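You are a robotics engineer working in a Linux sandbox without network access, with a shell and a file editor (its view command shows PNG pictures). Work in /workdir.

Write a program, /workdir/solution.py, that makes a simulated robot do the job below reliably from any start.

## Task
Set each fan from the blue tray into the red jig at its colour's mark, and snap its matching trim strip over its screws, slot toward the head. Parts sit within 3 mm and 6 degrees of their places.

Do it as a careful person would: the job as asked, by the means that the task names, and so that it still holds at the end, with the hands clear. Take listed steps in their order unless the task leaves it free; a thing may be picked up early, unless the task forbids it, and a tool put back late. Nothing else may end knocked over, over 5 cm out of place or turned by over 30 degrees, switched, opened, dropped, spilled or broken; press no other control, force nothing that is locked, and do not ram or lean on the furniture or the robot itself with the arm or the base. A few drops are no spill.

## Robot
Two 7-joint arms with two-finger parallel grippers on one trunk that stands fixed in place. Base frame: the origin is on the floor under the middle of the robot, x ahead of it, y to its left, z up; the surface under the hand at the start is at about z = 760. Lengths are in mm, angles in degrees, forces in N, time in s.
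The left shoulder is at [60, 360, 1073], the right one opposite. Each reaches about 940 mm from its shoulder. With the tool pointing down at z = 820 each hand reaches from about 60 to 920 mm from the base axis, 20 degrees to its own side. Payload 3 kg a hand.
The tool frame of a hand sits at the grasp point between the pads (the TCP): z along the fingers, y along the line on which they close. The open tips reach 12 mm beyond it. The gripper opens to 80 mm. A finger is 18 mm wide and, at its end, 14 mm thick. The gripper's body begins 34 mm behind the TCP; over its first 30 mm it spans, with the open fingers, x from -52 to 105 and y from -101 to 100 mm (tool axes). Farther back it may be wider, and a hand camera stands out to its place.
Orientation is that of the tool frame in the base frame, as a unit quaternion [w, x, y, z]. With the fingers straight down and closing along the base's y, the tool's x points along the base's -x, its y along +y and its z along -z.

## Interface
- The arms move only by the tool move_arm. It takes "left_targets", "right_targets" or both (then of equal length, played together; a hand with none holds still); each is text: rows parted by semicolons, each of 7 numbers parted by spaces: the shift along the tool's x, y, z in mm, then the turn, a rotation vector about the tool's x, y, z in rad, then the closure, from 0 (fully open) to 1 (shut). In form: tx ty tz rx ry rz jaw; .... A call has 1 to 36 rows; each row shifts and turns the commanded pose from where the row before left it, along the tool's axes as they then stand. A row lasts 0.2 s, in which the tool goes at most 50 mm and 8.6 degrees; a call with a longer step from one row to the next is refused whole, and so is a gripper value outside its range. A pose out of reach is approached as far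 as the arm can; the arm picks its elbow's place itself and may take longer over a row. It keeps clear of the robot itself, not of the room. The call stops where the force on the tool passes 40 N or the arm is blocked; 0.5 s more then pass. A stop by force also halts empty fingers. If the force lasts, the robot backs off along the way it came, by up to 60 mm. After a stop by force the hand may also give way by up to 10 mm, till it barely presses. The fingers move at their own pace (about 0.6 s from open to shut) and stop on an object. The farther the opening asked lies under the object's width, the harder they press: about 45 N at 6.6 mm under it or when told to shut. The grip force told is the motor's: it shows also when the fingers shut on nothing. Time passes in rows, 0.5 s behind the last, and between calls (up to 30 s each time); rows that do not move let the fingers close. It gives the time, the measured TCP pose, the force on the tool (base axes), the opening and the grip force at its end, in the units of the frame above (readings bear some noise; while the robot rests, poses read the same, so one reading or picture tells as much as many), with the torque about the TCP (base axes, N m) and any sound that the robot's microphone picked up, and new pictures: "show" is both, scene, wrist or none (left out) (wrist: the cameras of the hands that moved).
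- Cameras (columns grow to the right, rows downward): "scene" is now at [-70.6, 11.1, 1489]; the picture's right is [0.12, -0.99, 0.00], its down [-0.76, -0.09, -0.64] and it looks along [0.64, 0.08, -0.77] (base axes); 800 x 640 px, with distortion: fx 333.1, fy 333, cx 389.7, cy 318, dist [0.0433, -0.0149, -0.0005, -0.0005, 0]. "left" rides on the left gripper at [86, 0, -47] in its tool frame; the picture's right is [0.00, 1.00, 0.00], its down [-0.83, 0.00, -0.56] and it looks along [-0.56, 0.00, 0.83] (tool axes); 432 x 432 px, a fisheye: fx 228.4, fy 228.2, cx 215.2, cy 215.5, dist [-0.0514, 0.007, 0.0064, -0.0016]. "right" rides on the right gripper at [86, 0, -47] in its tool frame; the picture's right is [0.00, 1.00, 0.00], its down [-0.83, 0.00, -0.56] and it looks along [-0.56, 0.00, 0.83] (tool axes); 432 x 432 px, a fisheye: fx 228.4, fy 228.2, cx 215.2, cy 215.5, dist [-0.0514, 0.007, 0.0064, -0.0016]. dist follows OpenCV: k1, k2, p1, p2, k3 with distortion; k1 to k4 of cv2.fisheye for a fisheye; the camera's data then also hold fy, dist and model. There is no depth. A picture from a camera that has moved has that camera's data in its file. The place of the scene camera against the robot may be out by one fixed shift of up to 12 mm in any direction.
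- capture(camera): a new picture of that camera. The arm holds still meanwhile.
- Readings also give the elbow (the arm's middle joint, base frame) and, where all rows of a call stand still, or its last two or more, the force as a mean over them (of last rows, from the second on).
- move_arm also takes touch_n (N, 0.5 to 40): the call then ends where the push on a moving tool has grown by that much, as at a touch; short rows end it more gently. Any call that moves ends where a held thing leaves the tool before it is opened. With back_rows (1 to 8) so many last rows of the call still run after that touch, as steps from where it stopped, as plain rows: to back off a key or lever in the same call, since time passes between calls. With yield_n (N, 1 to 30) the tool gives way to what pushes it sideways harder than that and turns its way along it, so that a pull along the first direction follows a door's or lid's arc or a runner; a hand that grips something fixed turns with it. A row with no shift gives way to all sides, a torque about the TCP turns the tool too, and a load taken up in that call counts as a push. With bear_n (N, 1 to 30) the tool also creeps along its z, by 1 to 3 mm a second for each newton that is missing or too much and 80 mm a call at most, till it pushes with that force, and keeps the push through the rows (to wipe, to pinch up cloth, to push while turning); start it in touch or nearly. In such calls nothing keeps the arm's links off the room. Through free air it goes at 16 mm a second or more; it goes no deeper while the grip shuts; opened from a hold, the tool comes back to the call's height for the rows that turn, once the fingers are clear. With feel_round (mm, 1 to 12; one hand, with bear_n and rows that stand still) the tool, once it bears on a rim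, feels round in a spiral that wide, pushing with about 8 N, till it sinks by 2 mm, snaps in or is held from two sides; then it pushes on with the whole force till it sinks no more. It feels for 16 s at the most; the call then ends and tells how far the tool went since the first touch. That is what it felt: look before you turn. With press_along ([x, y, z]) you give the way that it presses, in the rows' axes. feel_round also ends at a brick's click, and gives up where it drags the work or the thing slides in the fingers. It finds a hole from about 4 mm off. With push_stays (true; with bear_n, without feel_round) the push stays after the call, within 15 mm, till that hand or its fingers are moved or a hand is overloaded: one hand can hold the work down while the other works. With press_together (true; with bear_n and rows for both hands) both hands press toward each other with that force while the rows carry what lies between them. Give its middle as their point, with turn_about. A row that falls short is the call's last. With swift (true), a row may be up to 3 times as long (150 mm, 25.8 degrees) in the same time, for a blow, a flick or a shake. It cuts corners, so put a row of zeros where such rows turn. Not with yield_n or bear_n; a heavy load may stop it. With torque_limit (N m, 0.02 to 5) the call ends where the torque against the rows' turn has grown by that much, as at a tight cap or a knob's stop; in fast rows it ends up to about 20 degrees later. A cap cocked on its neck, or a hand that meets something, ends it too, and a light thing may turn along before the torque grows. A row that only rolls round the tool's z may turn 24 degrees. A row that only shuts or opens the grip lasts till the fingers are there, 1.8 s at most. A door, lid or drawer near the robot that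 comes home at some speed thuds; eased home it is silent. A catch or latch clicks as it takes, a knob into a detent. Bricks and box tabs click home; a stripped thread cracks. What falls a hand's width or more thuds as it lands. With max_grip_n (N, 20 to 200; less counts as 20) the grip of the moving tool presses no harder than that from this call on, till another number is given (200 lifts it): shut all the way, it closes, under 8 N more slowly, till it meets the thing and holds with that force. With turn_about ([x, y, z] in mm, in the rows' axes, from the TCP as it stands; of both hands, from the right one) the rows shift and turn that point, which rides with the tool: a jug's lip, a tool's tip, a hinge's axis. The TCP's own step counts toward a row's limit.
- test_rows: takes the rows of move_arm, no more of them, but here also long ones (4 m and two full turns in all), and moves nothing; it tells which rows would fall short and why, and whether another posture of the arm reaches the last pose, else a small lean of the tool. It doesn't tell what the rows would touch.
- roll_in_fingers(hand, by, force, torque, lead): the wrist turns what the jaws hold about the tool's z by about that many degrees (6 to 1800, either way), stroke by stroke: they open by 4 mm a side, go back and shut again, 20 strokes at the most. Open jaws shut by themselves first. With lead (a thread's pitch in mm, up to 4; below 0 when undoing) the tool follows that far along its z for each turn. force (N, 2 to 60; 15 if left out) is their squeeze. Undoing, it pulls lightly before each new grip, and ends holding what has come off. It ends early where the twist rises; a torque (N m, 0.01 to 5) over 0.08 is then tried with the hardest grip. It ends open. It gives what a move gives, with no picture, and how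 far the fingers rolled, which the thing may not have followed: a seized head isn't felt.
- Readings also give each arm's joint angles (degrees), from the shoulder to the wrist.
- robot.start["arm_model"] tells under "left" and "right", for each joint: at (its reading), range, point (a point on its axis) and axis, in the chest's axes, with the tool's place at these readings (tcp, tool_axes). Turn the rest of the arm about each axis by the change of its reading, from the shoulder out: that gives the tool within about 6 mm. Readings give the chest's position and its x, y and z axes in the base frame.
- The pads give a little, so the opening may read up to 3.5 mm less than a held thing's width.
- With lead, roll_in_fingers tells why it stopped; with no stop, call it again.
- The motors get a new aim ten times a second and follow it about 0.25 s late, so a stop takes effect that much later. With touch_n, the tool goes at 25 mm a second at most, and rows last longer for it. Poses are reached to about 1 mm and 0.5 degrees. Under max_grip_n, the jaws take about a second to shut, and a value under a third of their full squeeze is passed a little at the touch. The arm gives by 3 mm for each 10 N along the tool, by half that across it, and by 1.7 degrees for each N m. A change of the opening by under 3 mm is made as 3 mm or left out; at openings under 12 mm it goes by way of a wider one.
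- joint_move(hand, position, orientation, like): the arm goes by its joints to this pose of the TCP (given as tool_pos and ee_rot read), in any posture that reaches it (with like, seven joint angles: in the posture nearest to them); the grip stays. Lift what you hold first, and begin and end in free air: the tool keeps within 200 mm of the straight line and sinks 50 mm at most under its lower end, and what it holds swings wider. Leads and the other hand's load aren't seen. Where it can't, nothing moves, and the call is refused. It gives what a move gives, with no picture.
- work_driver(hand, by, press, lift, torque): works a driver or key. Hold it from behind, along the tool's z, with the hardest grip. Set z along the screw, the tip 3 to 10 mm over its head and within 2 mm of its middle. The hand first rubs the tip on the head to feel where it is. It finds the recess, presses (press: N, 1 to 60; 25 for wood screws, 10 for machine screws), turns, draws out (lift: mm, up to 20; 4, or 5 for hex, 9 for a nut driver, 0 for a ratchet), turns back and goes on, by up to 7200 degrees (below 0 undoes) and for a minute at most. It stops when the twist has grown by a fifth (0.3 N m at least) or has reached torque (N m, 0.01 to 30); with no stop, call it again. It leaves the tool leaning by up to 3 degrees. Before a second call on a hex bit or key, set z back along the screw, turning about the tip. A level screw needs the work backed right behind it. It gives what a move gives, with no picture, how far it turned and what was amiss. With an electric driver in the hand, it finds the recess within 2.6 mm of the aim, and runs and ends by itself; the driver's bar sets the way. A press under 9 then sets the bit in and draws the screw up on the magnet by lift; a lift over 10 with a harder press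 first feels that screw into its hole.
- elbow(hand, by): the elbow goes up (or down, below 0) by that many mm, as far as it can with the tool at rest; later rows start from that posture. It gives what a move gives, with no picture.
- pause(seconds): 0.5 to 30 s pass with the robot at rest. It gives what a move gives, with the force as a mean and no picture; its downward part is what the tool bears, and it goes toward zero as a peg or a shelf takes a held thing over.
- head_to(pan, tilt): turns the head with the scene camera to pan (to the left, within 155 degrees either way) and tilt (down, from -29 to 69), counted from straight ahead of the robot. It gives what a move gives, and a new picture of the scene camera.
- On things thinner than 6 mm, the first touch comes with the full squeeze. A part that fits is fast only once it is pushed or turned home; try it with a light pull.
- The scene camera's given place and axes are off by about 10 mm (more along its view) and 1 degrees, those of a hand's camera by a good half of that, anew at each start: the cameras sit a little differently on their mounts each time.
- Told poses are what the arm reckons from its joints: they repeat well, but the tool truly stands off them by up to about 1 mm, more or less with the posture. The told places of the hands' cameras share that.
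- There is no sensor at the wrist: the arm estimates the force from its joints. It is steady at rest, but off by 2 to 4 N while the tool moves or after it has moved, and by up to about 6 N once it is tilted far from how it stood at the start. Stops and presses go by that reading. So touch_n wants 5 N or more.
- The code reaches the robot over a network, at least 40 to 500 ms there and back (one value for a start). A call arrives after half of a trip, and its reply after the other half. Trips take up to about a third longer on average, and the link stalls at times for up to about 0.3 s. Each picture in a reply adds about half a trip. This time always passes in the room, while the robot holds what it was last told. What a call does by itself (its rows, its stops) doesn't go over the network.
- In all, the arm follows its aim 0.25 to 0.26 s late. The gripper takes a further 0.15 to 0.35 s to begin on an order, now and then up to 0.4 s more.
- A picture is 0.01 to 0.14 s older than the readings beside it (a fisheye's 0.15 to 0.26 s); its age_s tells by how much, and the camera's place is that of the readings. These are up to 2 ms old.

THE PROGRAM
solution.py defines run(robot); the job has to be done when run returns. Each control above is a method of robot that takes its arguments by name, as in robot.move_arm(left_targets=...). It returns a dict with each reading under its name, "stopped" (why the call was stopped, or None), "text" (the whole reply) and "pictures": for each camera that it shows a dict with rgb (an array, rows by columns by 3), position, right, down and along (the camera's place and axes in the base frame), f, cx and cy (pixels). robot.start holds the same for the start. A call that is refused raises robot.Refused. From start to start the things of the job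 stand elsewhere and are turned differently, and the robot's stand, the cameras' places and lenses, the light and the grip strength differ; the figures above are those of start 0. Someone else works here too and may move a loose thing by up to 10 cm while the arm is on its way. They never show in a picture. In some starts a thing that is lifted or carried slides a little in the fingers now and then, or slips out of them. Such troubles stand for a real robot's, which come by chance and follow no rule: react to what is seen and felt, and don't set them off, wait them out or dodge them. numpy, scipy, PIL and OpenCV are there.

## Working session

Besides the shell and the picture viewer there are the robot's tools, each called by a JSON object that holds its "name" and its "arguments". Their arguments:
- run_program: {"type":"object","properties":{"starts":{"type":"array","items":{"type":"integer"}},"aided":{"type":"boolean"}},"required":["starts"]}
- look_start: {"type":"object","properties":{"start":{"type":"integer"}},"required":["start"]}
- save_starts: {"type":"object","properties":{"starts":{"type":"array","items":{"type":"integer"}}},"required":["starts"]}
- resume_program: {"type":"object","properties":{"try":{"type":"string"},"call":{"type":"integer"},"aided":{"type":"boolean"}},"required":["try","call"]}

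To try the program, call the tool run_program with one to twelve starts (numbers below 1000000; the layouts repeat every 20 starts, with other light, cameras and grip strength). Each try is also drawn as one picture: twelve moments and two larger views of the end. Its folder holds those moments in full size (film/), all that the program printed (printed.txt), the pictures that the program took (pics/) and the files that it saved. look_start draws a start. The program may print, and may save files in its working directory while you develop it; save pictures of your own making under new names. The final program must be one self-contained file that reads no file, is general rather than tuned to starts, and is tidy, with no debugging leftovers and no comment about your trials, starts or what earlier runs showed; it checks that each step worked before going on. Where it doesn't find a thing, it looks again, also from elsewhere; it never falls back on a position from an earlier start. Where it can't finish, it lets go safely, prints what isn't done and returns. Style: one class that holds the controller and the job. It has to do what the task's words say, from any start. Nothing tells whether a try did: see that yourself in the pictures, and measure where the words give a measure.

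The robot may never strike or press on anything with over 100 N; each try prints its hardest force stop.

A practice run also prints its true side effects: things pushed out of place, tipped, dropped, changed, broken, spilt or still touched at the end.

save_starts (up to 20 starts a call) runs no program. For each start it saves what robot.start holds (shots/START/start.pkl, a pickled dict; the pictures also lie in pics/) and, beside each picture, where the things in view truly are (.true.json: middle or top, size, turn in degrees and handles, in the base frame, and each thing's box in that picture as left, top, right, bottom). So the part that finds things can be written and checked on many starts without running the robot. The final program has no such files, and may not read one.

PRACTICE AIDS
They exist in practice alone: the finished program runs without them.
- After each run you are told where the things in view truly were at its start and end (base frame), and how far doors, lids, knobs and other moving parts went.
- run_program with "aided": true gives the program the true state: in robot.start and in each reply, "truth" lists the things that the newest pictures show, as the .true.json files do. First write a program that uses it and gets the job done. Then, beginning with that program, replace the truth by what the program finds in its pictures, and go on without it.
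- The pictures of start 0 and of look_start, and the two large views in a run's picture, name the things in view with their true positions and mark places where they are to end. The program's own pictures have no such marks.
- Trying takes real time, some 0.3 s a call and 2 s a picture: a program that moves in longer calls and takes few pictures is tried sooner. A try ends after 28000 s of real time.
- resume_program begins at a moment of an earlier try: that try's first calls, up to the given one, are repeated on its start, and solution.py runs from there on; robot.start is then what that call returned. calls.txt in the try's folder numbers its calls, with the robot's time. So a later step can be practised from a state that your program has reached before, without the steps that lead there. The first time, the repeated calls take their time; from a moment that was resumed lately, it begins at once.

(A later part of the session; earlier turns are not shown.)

```bash
cd /workdir; sed -n 1,420p solution.py
```

```text
"""Sets each fan into the jig at its colour's mark and snaps its trim strip on.

The left hand carries the fans, the right hand the strips. Each hand first calibrates its camera on the
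jig's plate; parts are then placed by fitting their outlines to its pictures. Lengths are in mm, angles in
degrees, and poses are 4 x 4 matrices in the base frame.
"""
from contextlib import suppress
from types import SimpleNamespace

import cv2
import numpy as np
from numpy.linalg import inv, norm
from scipy.ndimage import gaussian_filter1d
from scipy.spatial.transform import Rotation


def frame(x=0.0, y=0.0, z=0.0, yaw=0.0, pitch=0.0, roll=0.0):
    """The pose with this place and these angles."""
    pose = np.eye(4)
    pose[:3, :3] = Rotation.from_euler("ZYX", [yaw, pitch, roll], degrees=True).as_matrix()
    pose[:3, 3] = x, y, z
    return pose


def angles(pose):
    """Yaw, pitch and roll of a pose."""
    return np.degrees([np.arctan2(pose[1, 0], pose[0, 0]), np.arcsin(np.clip(-pose[2, 0], -1, 1)),
                       np.arctan2(pose[2, 1], pose[2, 2])])


def numbers(pose):
    """The arguments that make `frame` give this pose."""
    return np.r_[pose[:3, 3], angles(pose)]


def twist(six):
    """The pose made by a shift and a rotation vector."""
    pose = np.eye(4)
    pose[:3, :3] = cv2.Rodrigues(np.radians(six[3:6]))[0]
    pose[:3, 3] = six[:3]
    return pose


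def apply(pose, points):
    return np.asarray(points, float) @ pose[:3, :3].T + pose[:3, 3]


def gap(one, other):
    """The distance and the angle between two poses."""
    between = inv(one) @ other
    return norm(between[:3, 3]), np.degrees(Rotation.from_matrix(between[:3, :3]).magnitude())


def near(one, other, distance, angle):
    return all(np.less_equal(gap(one, other), (distance, angle)))


def patch(xs, ys, z=0.0):
    """A grid of points on a level plane."""
    return np.stack(np.meshgrid(xs, ys, [z], indexing="ij"), -1)[:, :, 0].astype(float)


def stadium(length, width):
    """Points and outward normals round a slot shape with round ends."""
    straight, radius = (length - width) / 2, width / 2
    along = np.linspace(-straight, straight, int(straight / 1.25) + 1)
    arc = np.linspace(-np.pi / 2, np.pi / 2, 13)[1:-1]
    side = np.tile([0.0, 1.0, 0.0], (len(along), 1))
    end = np.stack([np.cos(arc), np.sin(arc), 0 * arc], 1)
    spine = np.outer(np.r_[along, along, [straight] * len(arc), [-straight] * len(arc)], [1, 0, 0])
    normals = np.vstack([side, -side, end, -end])
    return spine + radius * normals, normals


def rectangle(length, width):
    """Points and outward normals round a rectangle."""
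    xs, ys = (np.arange(1.5 - size / 2, size / 2 - 1, 3) for size in (length, width))
    rows = [(x, way * width / 2, 0, 0, way, 0) for way in (-1, 1) for x in xs]
    rows += [(way * length / 2, y, 0, way, 0, 0) for way in (-1, 1) for y in ys]
    return np.hsplit(np.array(rows, float), 2)


def prism(length, width, top, bottom, pose=np.eye(4)):
    """The corners of an upright body on a slot shape."""
    rim = stadium(length, width)[0]
    rim = rim[np.abs(rim[:, 0]) > (length - width) / 2 - 0.1]
    return apply(pose, np.vstack([rim + (0, 0, top), rim + (0, 0, bottom)]))


DOWN = frame(pitch=180)
SIDE = {"left": 1, "right": -1}
OTHER = {"left": "right", "right": "left"}
SHOULDER = {"left": (60, 360), "right": (60, -360)}
MIDDLE_YAW = {"left": -50, "right": 50}
TIP = 12.0
COLOURS = ("yellow", "pink", "purple", "blue")
TRAY_COLOUR = "blue"

# The jig's frame lies in the middle of its plate's top face, x pointing away from the marks.
NESTS = (-114, -38, 38, 114)
HOME = frame(-26.3, 0, 47.3)
LANE = -16.0
MAT_DEPTH = 170.0

# A shade is a hue and a saturation.
# A pattern lists boxes (x0, x1, y0, y1): first those that have the thing's shade, then those that have not.
JIG = SimpleNamespace(
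    level=767.0, outline=rectangle(198, 306), shade=(7, 0.62),
    pattern=([(-72, 40, y - 14, y + 14) for y in NESTS],
             [(-72, 40, y - 8, y + 8) for y in range(-152, 153, 76)] + [(-104, -88, -130, 130), (58, 76, -130, 130)]))

# In the fingers' way, as boxes (x0, x1, y0, y1, top): the table, the plates, the strips' posts, the nests, a set fan.
FIXTURES = ([(-999, 999, -999, 999, -7), (-99, 99, -153, 153, 0), (-55, 40, -363, -187, -2.5)]
            + [(x - 3, x + 3, y - 4.5, y + 4.5, 11) for x in (-28, 12) for y in (-209, -253, -297, -341)]
            + [box for y in NESTS for box in ((-78, 46, y - 18, y + 18, 10), (-78, -72, y - 18, y + 18, 24))]
            + [(x, x + 31, y + side - 4, y + side + 4, 24) for y in NESTS for x in (-72, 3) for side in (-16, 16)])
SET_FAN = np.array([(-71, 50, -12, 12, 50), (48, 103, -30, 30, 52), (57, 94, -30, 30, 60)])

# The two kinds of part.
# Shape: the width and height of its `section`, the `middle` of what is gripped, the `centre` of the whole, an
#   `outline` over a wall of some `thickness`, solid `bodies`, and `blanks`, faces that lack its colour.
# Looks: its `shades`, how much paler and deeper they may be (`tints`), its `pattern`, and the `swells` that make it
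#   show even where it is only a line in the picture.
# Lying: its usual `levels` over the plate, the `slants` that it may rest at, and the `tilt` that counts as level.
# Gripping: the fingers' `opening` and usual `grip`; else `holds` along it, `leans` of the tool and `rolls` up to
#   which the tool follows it, with a `bite` that may fall short by `slack`.
# Moving: the heights to `carry` it at, over empty and over full nests, to `hover` at over its `seat`, and a `clear`
#   place to lay it on.

# A fan's frame lies in the middle of the dark channel that holds its screws, x pointing to the head.
HEAD = frame(101.5, 0, -17, roll=-90)
FAN = SimpleNamespace(
    name="fan", hand="left",
    section=(24.0, 39.6), middle=frame(12, 0, -17.4), centre=(42, 0, -17), outline=stadium(71, 9.34), thickness=0.0,
    bodies=[prism(114, 24, 2.4, -37.2, frame(x=12)), prism(55, 55, 19.5, -28.5, HEAD)],
    blanks=[(prism(71, 9.3, 0, 0), (0, 0, 1)), (prism(55, 55, 30, 19.5, HEAD), (0, 1, 0))],
    shades={"yellow": (47, 0.54), "pink": (355, 0.23), "purple": (264, 0.32), "blue": (208, 0.34)},
    tints=(1.0, 0.5), swells=(1,),
    pattern=([(x, x + 32, y, y + 4.4) for x in (-32, 0) for y in (-10.7, 6.3)] + [(-44, -39, -4, 4), (40, 48, -5, 5)],
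             [(-33, -12, -3, 3), (-12, 12, -3, 3), (12, 33, -3, 3)]),
    levels=(36, 47), slants=((0, 0), (0, 90), (0, 180), (0, -90)), tilt=(9, 9),
    opening=38, grip=frame(3, 0, -10.5),
    holds=(-9, -36, 40), leans=(0,), rolls=(25, 15, 5), bite=20, slack=11,
    carry=(75, 112), hover=28, seat=frame(), clear=(-5, 720))

# A strip's frame lies in the middle of its top face, x pointing to the slot.
STRIP = SimpleNamespace(
    name="trim strip", hand="right",
    section=(14.4, 2.4), middle=frame(z=-1.2), centre=(0, 0, 0), outline=stadium(85.2, 14.4), thickness=2.2,
    bodies=[prism(85.2, 14.4, 0, -2.4)], blanks=[],
    shades={"yellow": (45, 0.76), "pink": (344, 0.47), "purple": (263, 0.51), "blue": (215, 0.64)},
    tints=(0.22, 0.65), swells=(1, 5),
    pattern=([(-38, -14, -5, 5), (-14, 14, -5, 5), (14, 38, -5, 5)],
             [(-36, 36, -15, -10), (-36, 36, 10, 15), (-54, -47, -5, 5), (47, 54, -5, 5)]),
    levels=(0, 13, 50), slants=((0, 0), (0, 50), (0, -50), (0, 90), (45, 0), (75, 0)), tilt=(16, 25),
    opening=22, grip=frame(z=TIP - 3),
    holds=sorted(range(-33, 34, 3), key=abs), leans=(0, 3, 6, 9), rolls=(0,), bite=4, slack=4.5,
    carry=(36, 61), hover=11, seat=frame(z=2.4), clear=(110, -275))


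def camera_pose(picture):
    pose = frame(*picture["position"])
    axes = np.stack([picture[axis] for axis in ("right", "down", "along")], 1)
    pose[:3, :3] = Rotation.from_matrix(axes).as_matrix()
    return pose


def make_view(picture, pose, balance=1.0):
    """A picture with its camera's pose and lens."""
    rgb = (picture["rgb"] * balance).astype(np.float32)
    hsv = cv2.cvtColor(cv2.GaussianBlur(rgb, (0, 0), 0.7), cv2.COLOR_RGB2HSV)
    return SimpleNamespace(rgb=rgb, hsv=hsv, pose=pose, fisheye=picture["model"] == "fisheye", dist=picture["dist"],
                           focal=(picture["f"], picture["fy"]), centre=(picture["cx"], picture["cy"]))


def pixels(view, points):
    """Where points, given in the camera's frame, lie in its picture."""
    x, y, z = np.moveaxis(points, -1, 0)
    k = view.dist
    if view.fisheye:
        radius = np.maximum(np.hypot(x, y), 1e-9)
        off_axis = np.minimum(np.arctan2(radius, z), 1.3)
        square = off_axis ** 2
        scale = off_axis * (1 + square * (k[0] + square * (k[1] + square * (k[2] + square * k[3])))) / radius
        x, y = x * scale, y * scale
    else:
        x, y = x / np.maximum(z, 1e-3), y / np.maximum(z, 1e-3)
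        square = np.minimum(x * x + y * y, 3.0)
        scale = 1 + square * (k[0] + square * (k[1] + square * k[4]))
        x, y = (x * scale + 2 * k[2] * x * y + k[3] * (square + 2 * x * x),
                y * scale + 2 * k[3] * x * y + k[2] * (square + 2 * y * y))
    return np.stack([x, y], -1) * view.focal + view.centre


def sample(image, spots):
    """The image's values at these pixel positions; zero outside it."""
    spots = np.clip(spots, -9, 9999).astype(np.float32)
    if spots.ndim == 2:
        return cv2.remap(image, spots[None], None, cv2.INTER_LINEAR)[0]
    return cv2.remap(image, spots, None, cv2.INTER_LINEAR)


def values_at(view, image, pose, points):
    """The image's values at points that are given in the frame `pose`."""
    return sample(image, pixels(view, apply(inv(view.pose) @ pose, points)))


def colour_at(view, pose, points):
    return np.median(values_at(view, view.rgb, pose, points), (0, 1))


def likeness(view, shade, tints=(0.65, 0.65)):
    """How much each pixel is like a shade, from 0 to 1."""
    hue, saturation, value = np.moveaxis(view.hsv, -1, 0)
    off_hue = ((hue - shade[0] + 180) % 360 - 180) / 20
    deeper = np.log(np.maximum(saturation, 0.01) / shade[1])
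    off_saturation = deeper / np.where(deeper < 0, *tints)
    return (np.exp(-off_hue ** 4 - off_saturation ** 4) * np.clip(value / 20 - 1, 0, 1)).astype(np.float32)


def in_sight(view, past_fingers):
    """The part of a hand's picture that shows the room, with or without the band that the fingers stand in."""
    rows, columns = np.indices(view.rgb.shape[:2]) / len(view.rgb) - 0.5
    clear = (rows < 0.39) if past_fingers else (rows < 0.135) | ((np.abs(columns) > 0.255) & (rows < 0.26))
    return (clear & (np.hypot(rows, columns) < 0.527)).astype(np.float32)


def hide_tray(view, jig):
    """Blacks out all that lies on the tray's side of the jig."""
    corners = [(999, 150, 15), (-999, 150, 15), (-999, -999, 15), (999, -999, 15), (999, 150, 15)]
    border = np.vstack([np.linspace(one, other, 200) for one, other in zip(corners, corners[1:])])
    spots = np.int32(pixels(view, apply(inv(view.pose) @ jig, border)))
    hidden = cv2.fillPoly(np.zeros(view.rgb.shape[:2], np.uint8), [spots], 1) == 0
    view.rgb[hidden] = view.hsv[hidden] = 0


def search(view, image, pattern, centre, radius, step, yaws):
    """The score and the pose of the best match of a pattern on the level plane round `centre`."""
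    ticks = np.arange(-radius, radius + 1e-6, step)
    grid = patch(ticks, ticks)
    plan = values_at(view, image, frame(*centre), grid)
    middle = radius / step

    def mean_over(turned, box):
        x0, x1, y0, y1 = np.array(box) / step
        blurred = cv2.blur(turned, (int(y1 - y0) | 1, int(x1 - x0) | 1))
        return np.roll(blurred, (-round((x0 + x1) / 2), -round((y0 + y1) / 2)), (0, 1))

    matches = []
    for yaw in yaws:
        turned = cv2.warpAffine(plan, cv2.getRotationMatrix2D((middle, middle), -yaw, 1), plan.shape)
        inside, outside = (np.array([mean_over(turned, box) for box in boxes]) for boxes in pattern)
        score = (inside.min(0) + inside.mean(0) - outside.max(0) - outside.mean(0)) / 2
        best = np.unravel_index(np.argmax(score), score.shape)
        matches.append((float(score[best]), yaw, best))
    score, yaw, best = max(matches)
    return score, frame(*centre, yaw) @ frame(*grid[best])


def facing(view, pose, outline):
    """How squarely the wall under each point of an outline faces the camera, as a cosine."""
    points, normals = outline
    rays = (inv(pose) @ view.pose)[:3, 3] - points
    return np.sum(rays * normals, 1) / norm(rays, axis=1)


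def plate_edge(view, pose):
    """The outline of the jig's plate, bright on the table, where nothing coloured touches it."""
    _, saturation, value = np.moveaxis(view.hsv, -1, 0)
    coloured = cv2.dilate(((saturation > 0.3) & (saturation * value > 22)).astype(np.float32), np.ones((7, 7)))
    sharp = facing(view, pose, JIG.outline) < 0.1
    return SimpleNamespace(view=view, image=view.rgb.mean(2), clear=in_sight(view, False) * (1 - coloured),
                           points=JIG.outline[0][sharp], normals=JIG.outline[1][sharp], contrast=6)


def part_edge(view, pose, part, colour):
    """The outline of a fan's dark channel, or that of a strip's deep colour."""
    phases = np.radians([0, 120, 240]) - np.radians(part.shades[colour][0])
    along, across = (view.rgb @ wave(phases).astype(np.float32) for wave in (np.cos, np.sin))
    depth = along - np.maximum(np.abs(across) - 0.2 * np.abs(along), 0)
    points, normals = part.outline
    lowered = np.outer(facing(view, pose, part.outline) > 0, [0, 0, part.thickness])
    return SimpleNamespace(view=view, image=-(view.rgb.mean(2) + 2 * depth) if part is FAN else np.maximum(depth, 0),
                           clear=in_sight(view, True), points=points - lowered, normals=normals, contrast=2.5)


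def trace(edge, to_camera, reach):
    """Looks along the normals of an outline for the places where the edge's image falls off."""
    spots = pixels(edge.view, apply(to_camera, edge.points))
    along = pixels(edge.view, apply(to_camera, edge.points + 0.2 * np.cross([0, 0, 1], edge.normals))) - spots
    along /= np.maximum(norm(along, axis=1, keepdims=True), 1e-9)
    across = along[:, ::-1] * [1, -1]
    outward = pixels(edge.view, apply(to_camera, edge.points + 0.2 * edge.normals)) - spots
    across *= np.sign(np.sum(outward * across, 1, keepdims=True))
    steps = np.arange(-reach - 2, reach + 2.1, 0.5)
    lines = spots[:, None] + steps[:, None] * across[:, None]
    profile = np.mean([sample(edge.image, lines + side * along[:, None]) for side in (-1.2, 0, 1.2)], 0)
    slope = -2 * gaussian_filter1d(profile, 1.3, axis=1, order=1)
    height = profile - profile.min(1, keepdims=True)
    crests = (slope > np.roll(slope, 1, 1)) & (slope >= np.roll(slope, -1, 1)) & (slope > edge.contrast)
    peak = np.argmax((crests * slope * height ** 2)[:, 4:-4], 1) + 4
    before, top, after = (slope[np.arange(len(peak)), peak + k] for k in (-1, 0, 1))
    crest = crests[np.arange(len(peak)), peak]
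    offset = steps[peak] + 0.25 * (before - after) / np.minimum(before - 2 * top + after, -1e-6)
    found = spots + np.where(crest, offset, 0)[:, None] * across
    seen = sample(edge.clear, found) > 0.99
    good = seen & crest
    return edge.points[good], found[good], across[good], int(seen.sum())


def fit_edges(edges, place, spread, reaches):
    """Fits outlines to pictures, looking ever fewer pixels (`reaches`) to their sides.

    place(unknowns) gives each edge's model-to-camera pose, and spread is how far each unknown may be off zero.
    Blur may swell an outline by a fraction of a pixel, which is fitted too.
    Returns the unknowns, the number of outline points that agree, and the number of those in sight.
    """
    spread = np.r_[spread, 0.3]
    scaled = np.zeros(len(spread))
    for reach in reaches:
        traces = [trace(edge, pose, reach) for edge, pose in zip(edges, place((scaled * spread)[:-1]))]

        def misses(guess):
            *unknowns, swell = guess * spread
            return np.concatenate([np.sum((pixels(edge.view, apply(pose, points)) - found) * across, 1) + swell
                                   for edge, pose, (points, found, across, _) in zip(edges, place(unknowns), traces)])

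        miss = misses(scaled)
        slopes = np.stack([(misses(scaled + 0.01 * unit) - miss) / 0.01 for unit in np.eye(len(scaled))], 1)
        noise = 0.2 * reach
        step = np.zeros(len(scaled))
        for softness in (4, 2, 1, 1, 1):
            weight = 1 / (noise ** 2 * (1 + ((miss + slopes @ step) / (softness * noise)) ** 2))
            normal = slopes.T @ (weight[:, None] * slopes) + np.eye(len(scaled))
            step = -np.linalg.solve(normal, slopes.T @ (weight * miss) + scaled)
        scaled += step
    return (scaled * spread)[:-1], int(np.sum(np.abs(misses(scaled)) < 0.8)), sum(seen for *_, seen in traces)


def measure(views, part, colour, guess, spread, reaches=(8, 5, 3, 2, 2)):
    """A part's pose fitted to views from a guess, and the share of its outline that agrees with them."""
    edges = [part_edge(view, guess, part, colour) for view in views]
    to_cameras = np.array([inv(view.pose) @ guess for view in views])
    change, agreeing, _ = fit_edges(edges, lambda six: to_cameras @ twist(six), spread, reaches)
    return guess @ twist(change), agreeing / (len(views) * len(part.outline[0]))


def headed(view, part, colour, pose):
    """The pose or its reverse, whichever points with its x to the fan's head or to the strip's slot."""
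    ways = (pose, pose @ frame(yaw=180))
    if part is FAN:
        image = likeness(view, FAN.shades[colour])
        places = (patch(range(50, 62, 2), range(-5, 6, 2), 2), patch(range(85, 110, 4), range(-18, 19, 4), 8))
        ahead, behind = (sum(values_at(view, image, way, points).mean() for points in places) for way in ways)
    else:
        slots = (values_at(view, view.rgb, way, patch(np.arange(26, 36.1, 0.5), range(-2, 3))).mean(1) for way in ways)
        ahead, behind = (np.abs(slot - np.linspace(slot[0], slot[-1], len(slot))).sum(1).max() for slot in slots)
    return ways[int(behind > ahead)]


def rolled(part, pose, by):
    """A part's pose, rolled about its length."""
    return pose @ part.middle @ frame(roll=by) @ inv(part.middle)


def dark_middle(view, pose):
    """Whether a strip's place is darker in the middle than at its edges, as clips or an open channel make it."""
    bright = values_at(view, view.rgb.mean(2), pose, patch(np.arange(-24, 24.1, 0.5), (-5.5, 5.5, -1.5, 0, 1.5)))
    return gaussian_filter1d(bright[:, 2:].mean(1) / (bright[:, :2].min(1) + 1), 2).min() < 0.8


def detect(view, part, colour, centre, radius, heights):
    """The pose of a part that lies upright round `centre` at about one of these heights, or None."""
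    image = likeness(view, part.shades[colour])
    standing_out = view.rgb.mean(2) + 1 if part is FAN else view.hsv[..., 1] + 0.01
    image *= (standing_out / cv2.dilate(standing_out, np.ones((11, 11)))) ** 2
    matches = [search(view, image, part.pattern, (*centre[:2], height), radius + 60, 1.5, range(-88, 92, 4))
               for height in heights]
    fits = [measure([view], part, colour, guess, (4, 4, 8, 1, 3, 4), (4, 3, 2, 2))
            for score, guess in matches if score > 0.2]
    pose, share = max(fits, key=lambda fit: fit[1], default=(None, 0))
    return headed(view, part, colour, pose) if share > 0.6 else None


def stain(view, part, colour, swell):
    """How much each pixel is like a part, widened to `swell` pixels."""
    return cv2.dilate(likeness(view, part.shades[colour], part.tints), np.ones((swell, swell)))


def locate(views, part, colour, centre, radius, heights, swell):
    """The pose of a part that may lie any way round, found by its silhouettes, and how well they agree, up to 1."""
    ticks = np.linspace(-radius - 130, radius + 130, 300)
    step, grid = ticks[1] - ticks[0], patch(ticks, ticks) + centre
    votes = [(2 * stain(view, part, colour, swell) - 1) * in_sight(view, False) for view in views]
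    plans = [values_at(view, image, frame(), grid) for view, image in zip(views, votes)]
    pieces = [(corners, None) for corners in part.bodies] + part.blanks
    drawn = np.zeros(grid.shape[:2], np.uint8)

    def agreement(sixes):
        turns = Rotation.from_euler("ZYX", sixes[:, 3:], degrees=True).as_matrix().transpose(0, 2, 1)
        gained, covered = np.zeros((2, len(sixes)))
        for view, plan in zip(views, plans):
            eye, shapes = view.pose[:3, 3], []
            for corners, outward in pieces:
                rays = (corners - part.middle[:3, 3]) @ turns + sixes[:, None, :3] - eye
                spots = eye + rays * (centre[2] - eye[2]) / np.minimum(rays[..., 2:], -20) - grid[0, 0]
                shown = np.ones(len(sixes)) if outward is None else np.sum(rays[:, 0] * (outward @ turns), 1) < 0
                shapes.append((np.int32(spots[..., 1::-1] * 16 / step), shown, int(outward is None)))
            for k in range(len(sixes)):
                drawn[:] = 0
                for spots, shown, ink in shapes:
                    if shown[k]:
                        cv2.fillConvexPoly(drawn, cv2.convexHull(spots[k]), ink, shift=4)
                area = cv2.countNonZero(drawn)
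                gained[k] += area * cv2.mean(plan, drawn)[0]
                covered[k] += area
        return np.c_[sixes, gained, gained / (covered + 1)]

    rng = np.random.default_rng(0)
    eye, finds = views[0].pose[:3, 3], []
```

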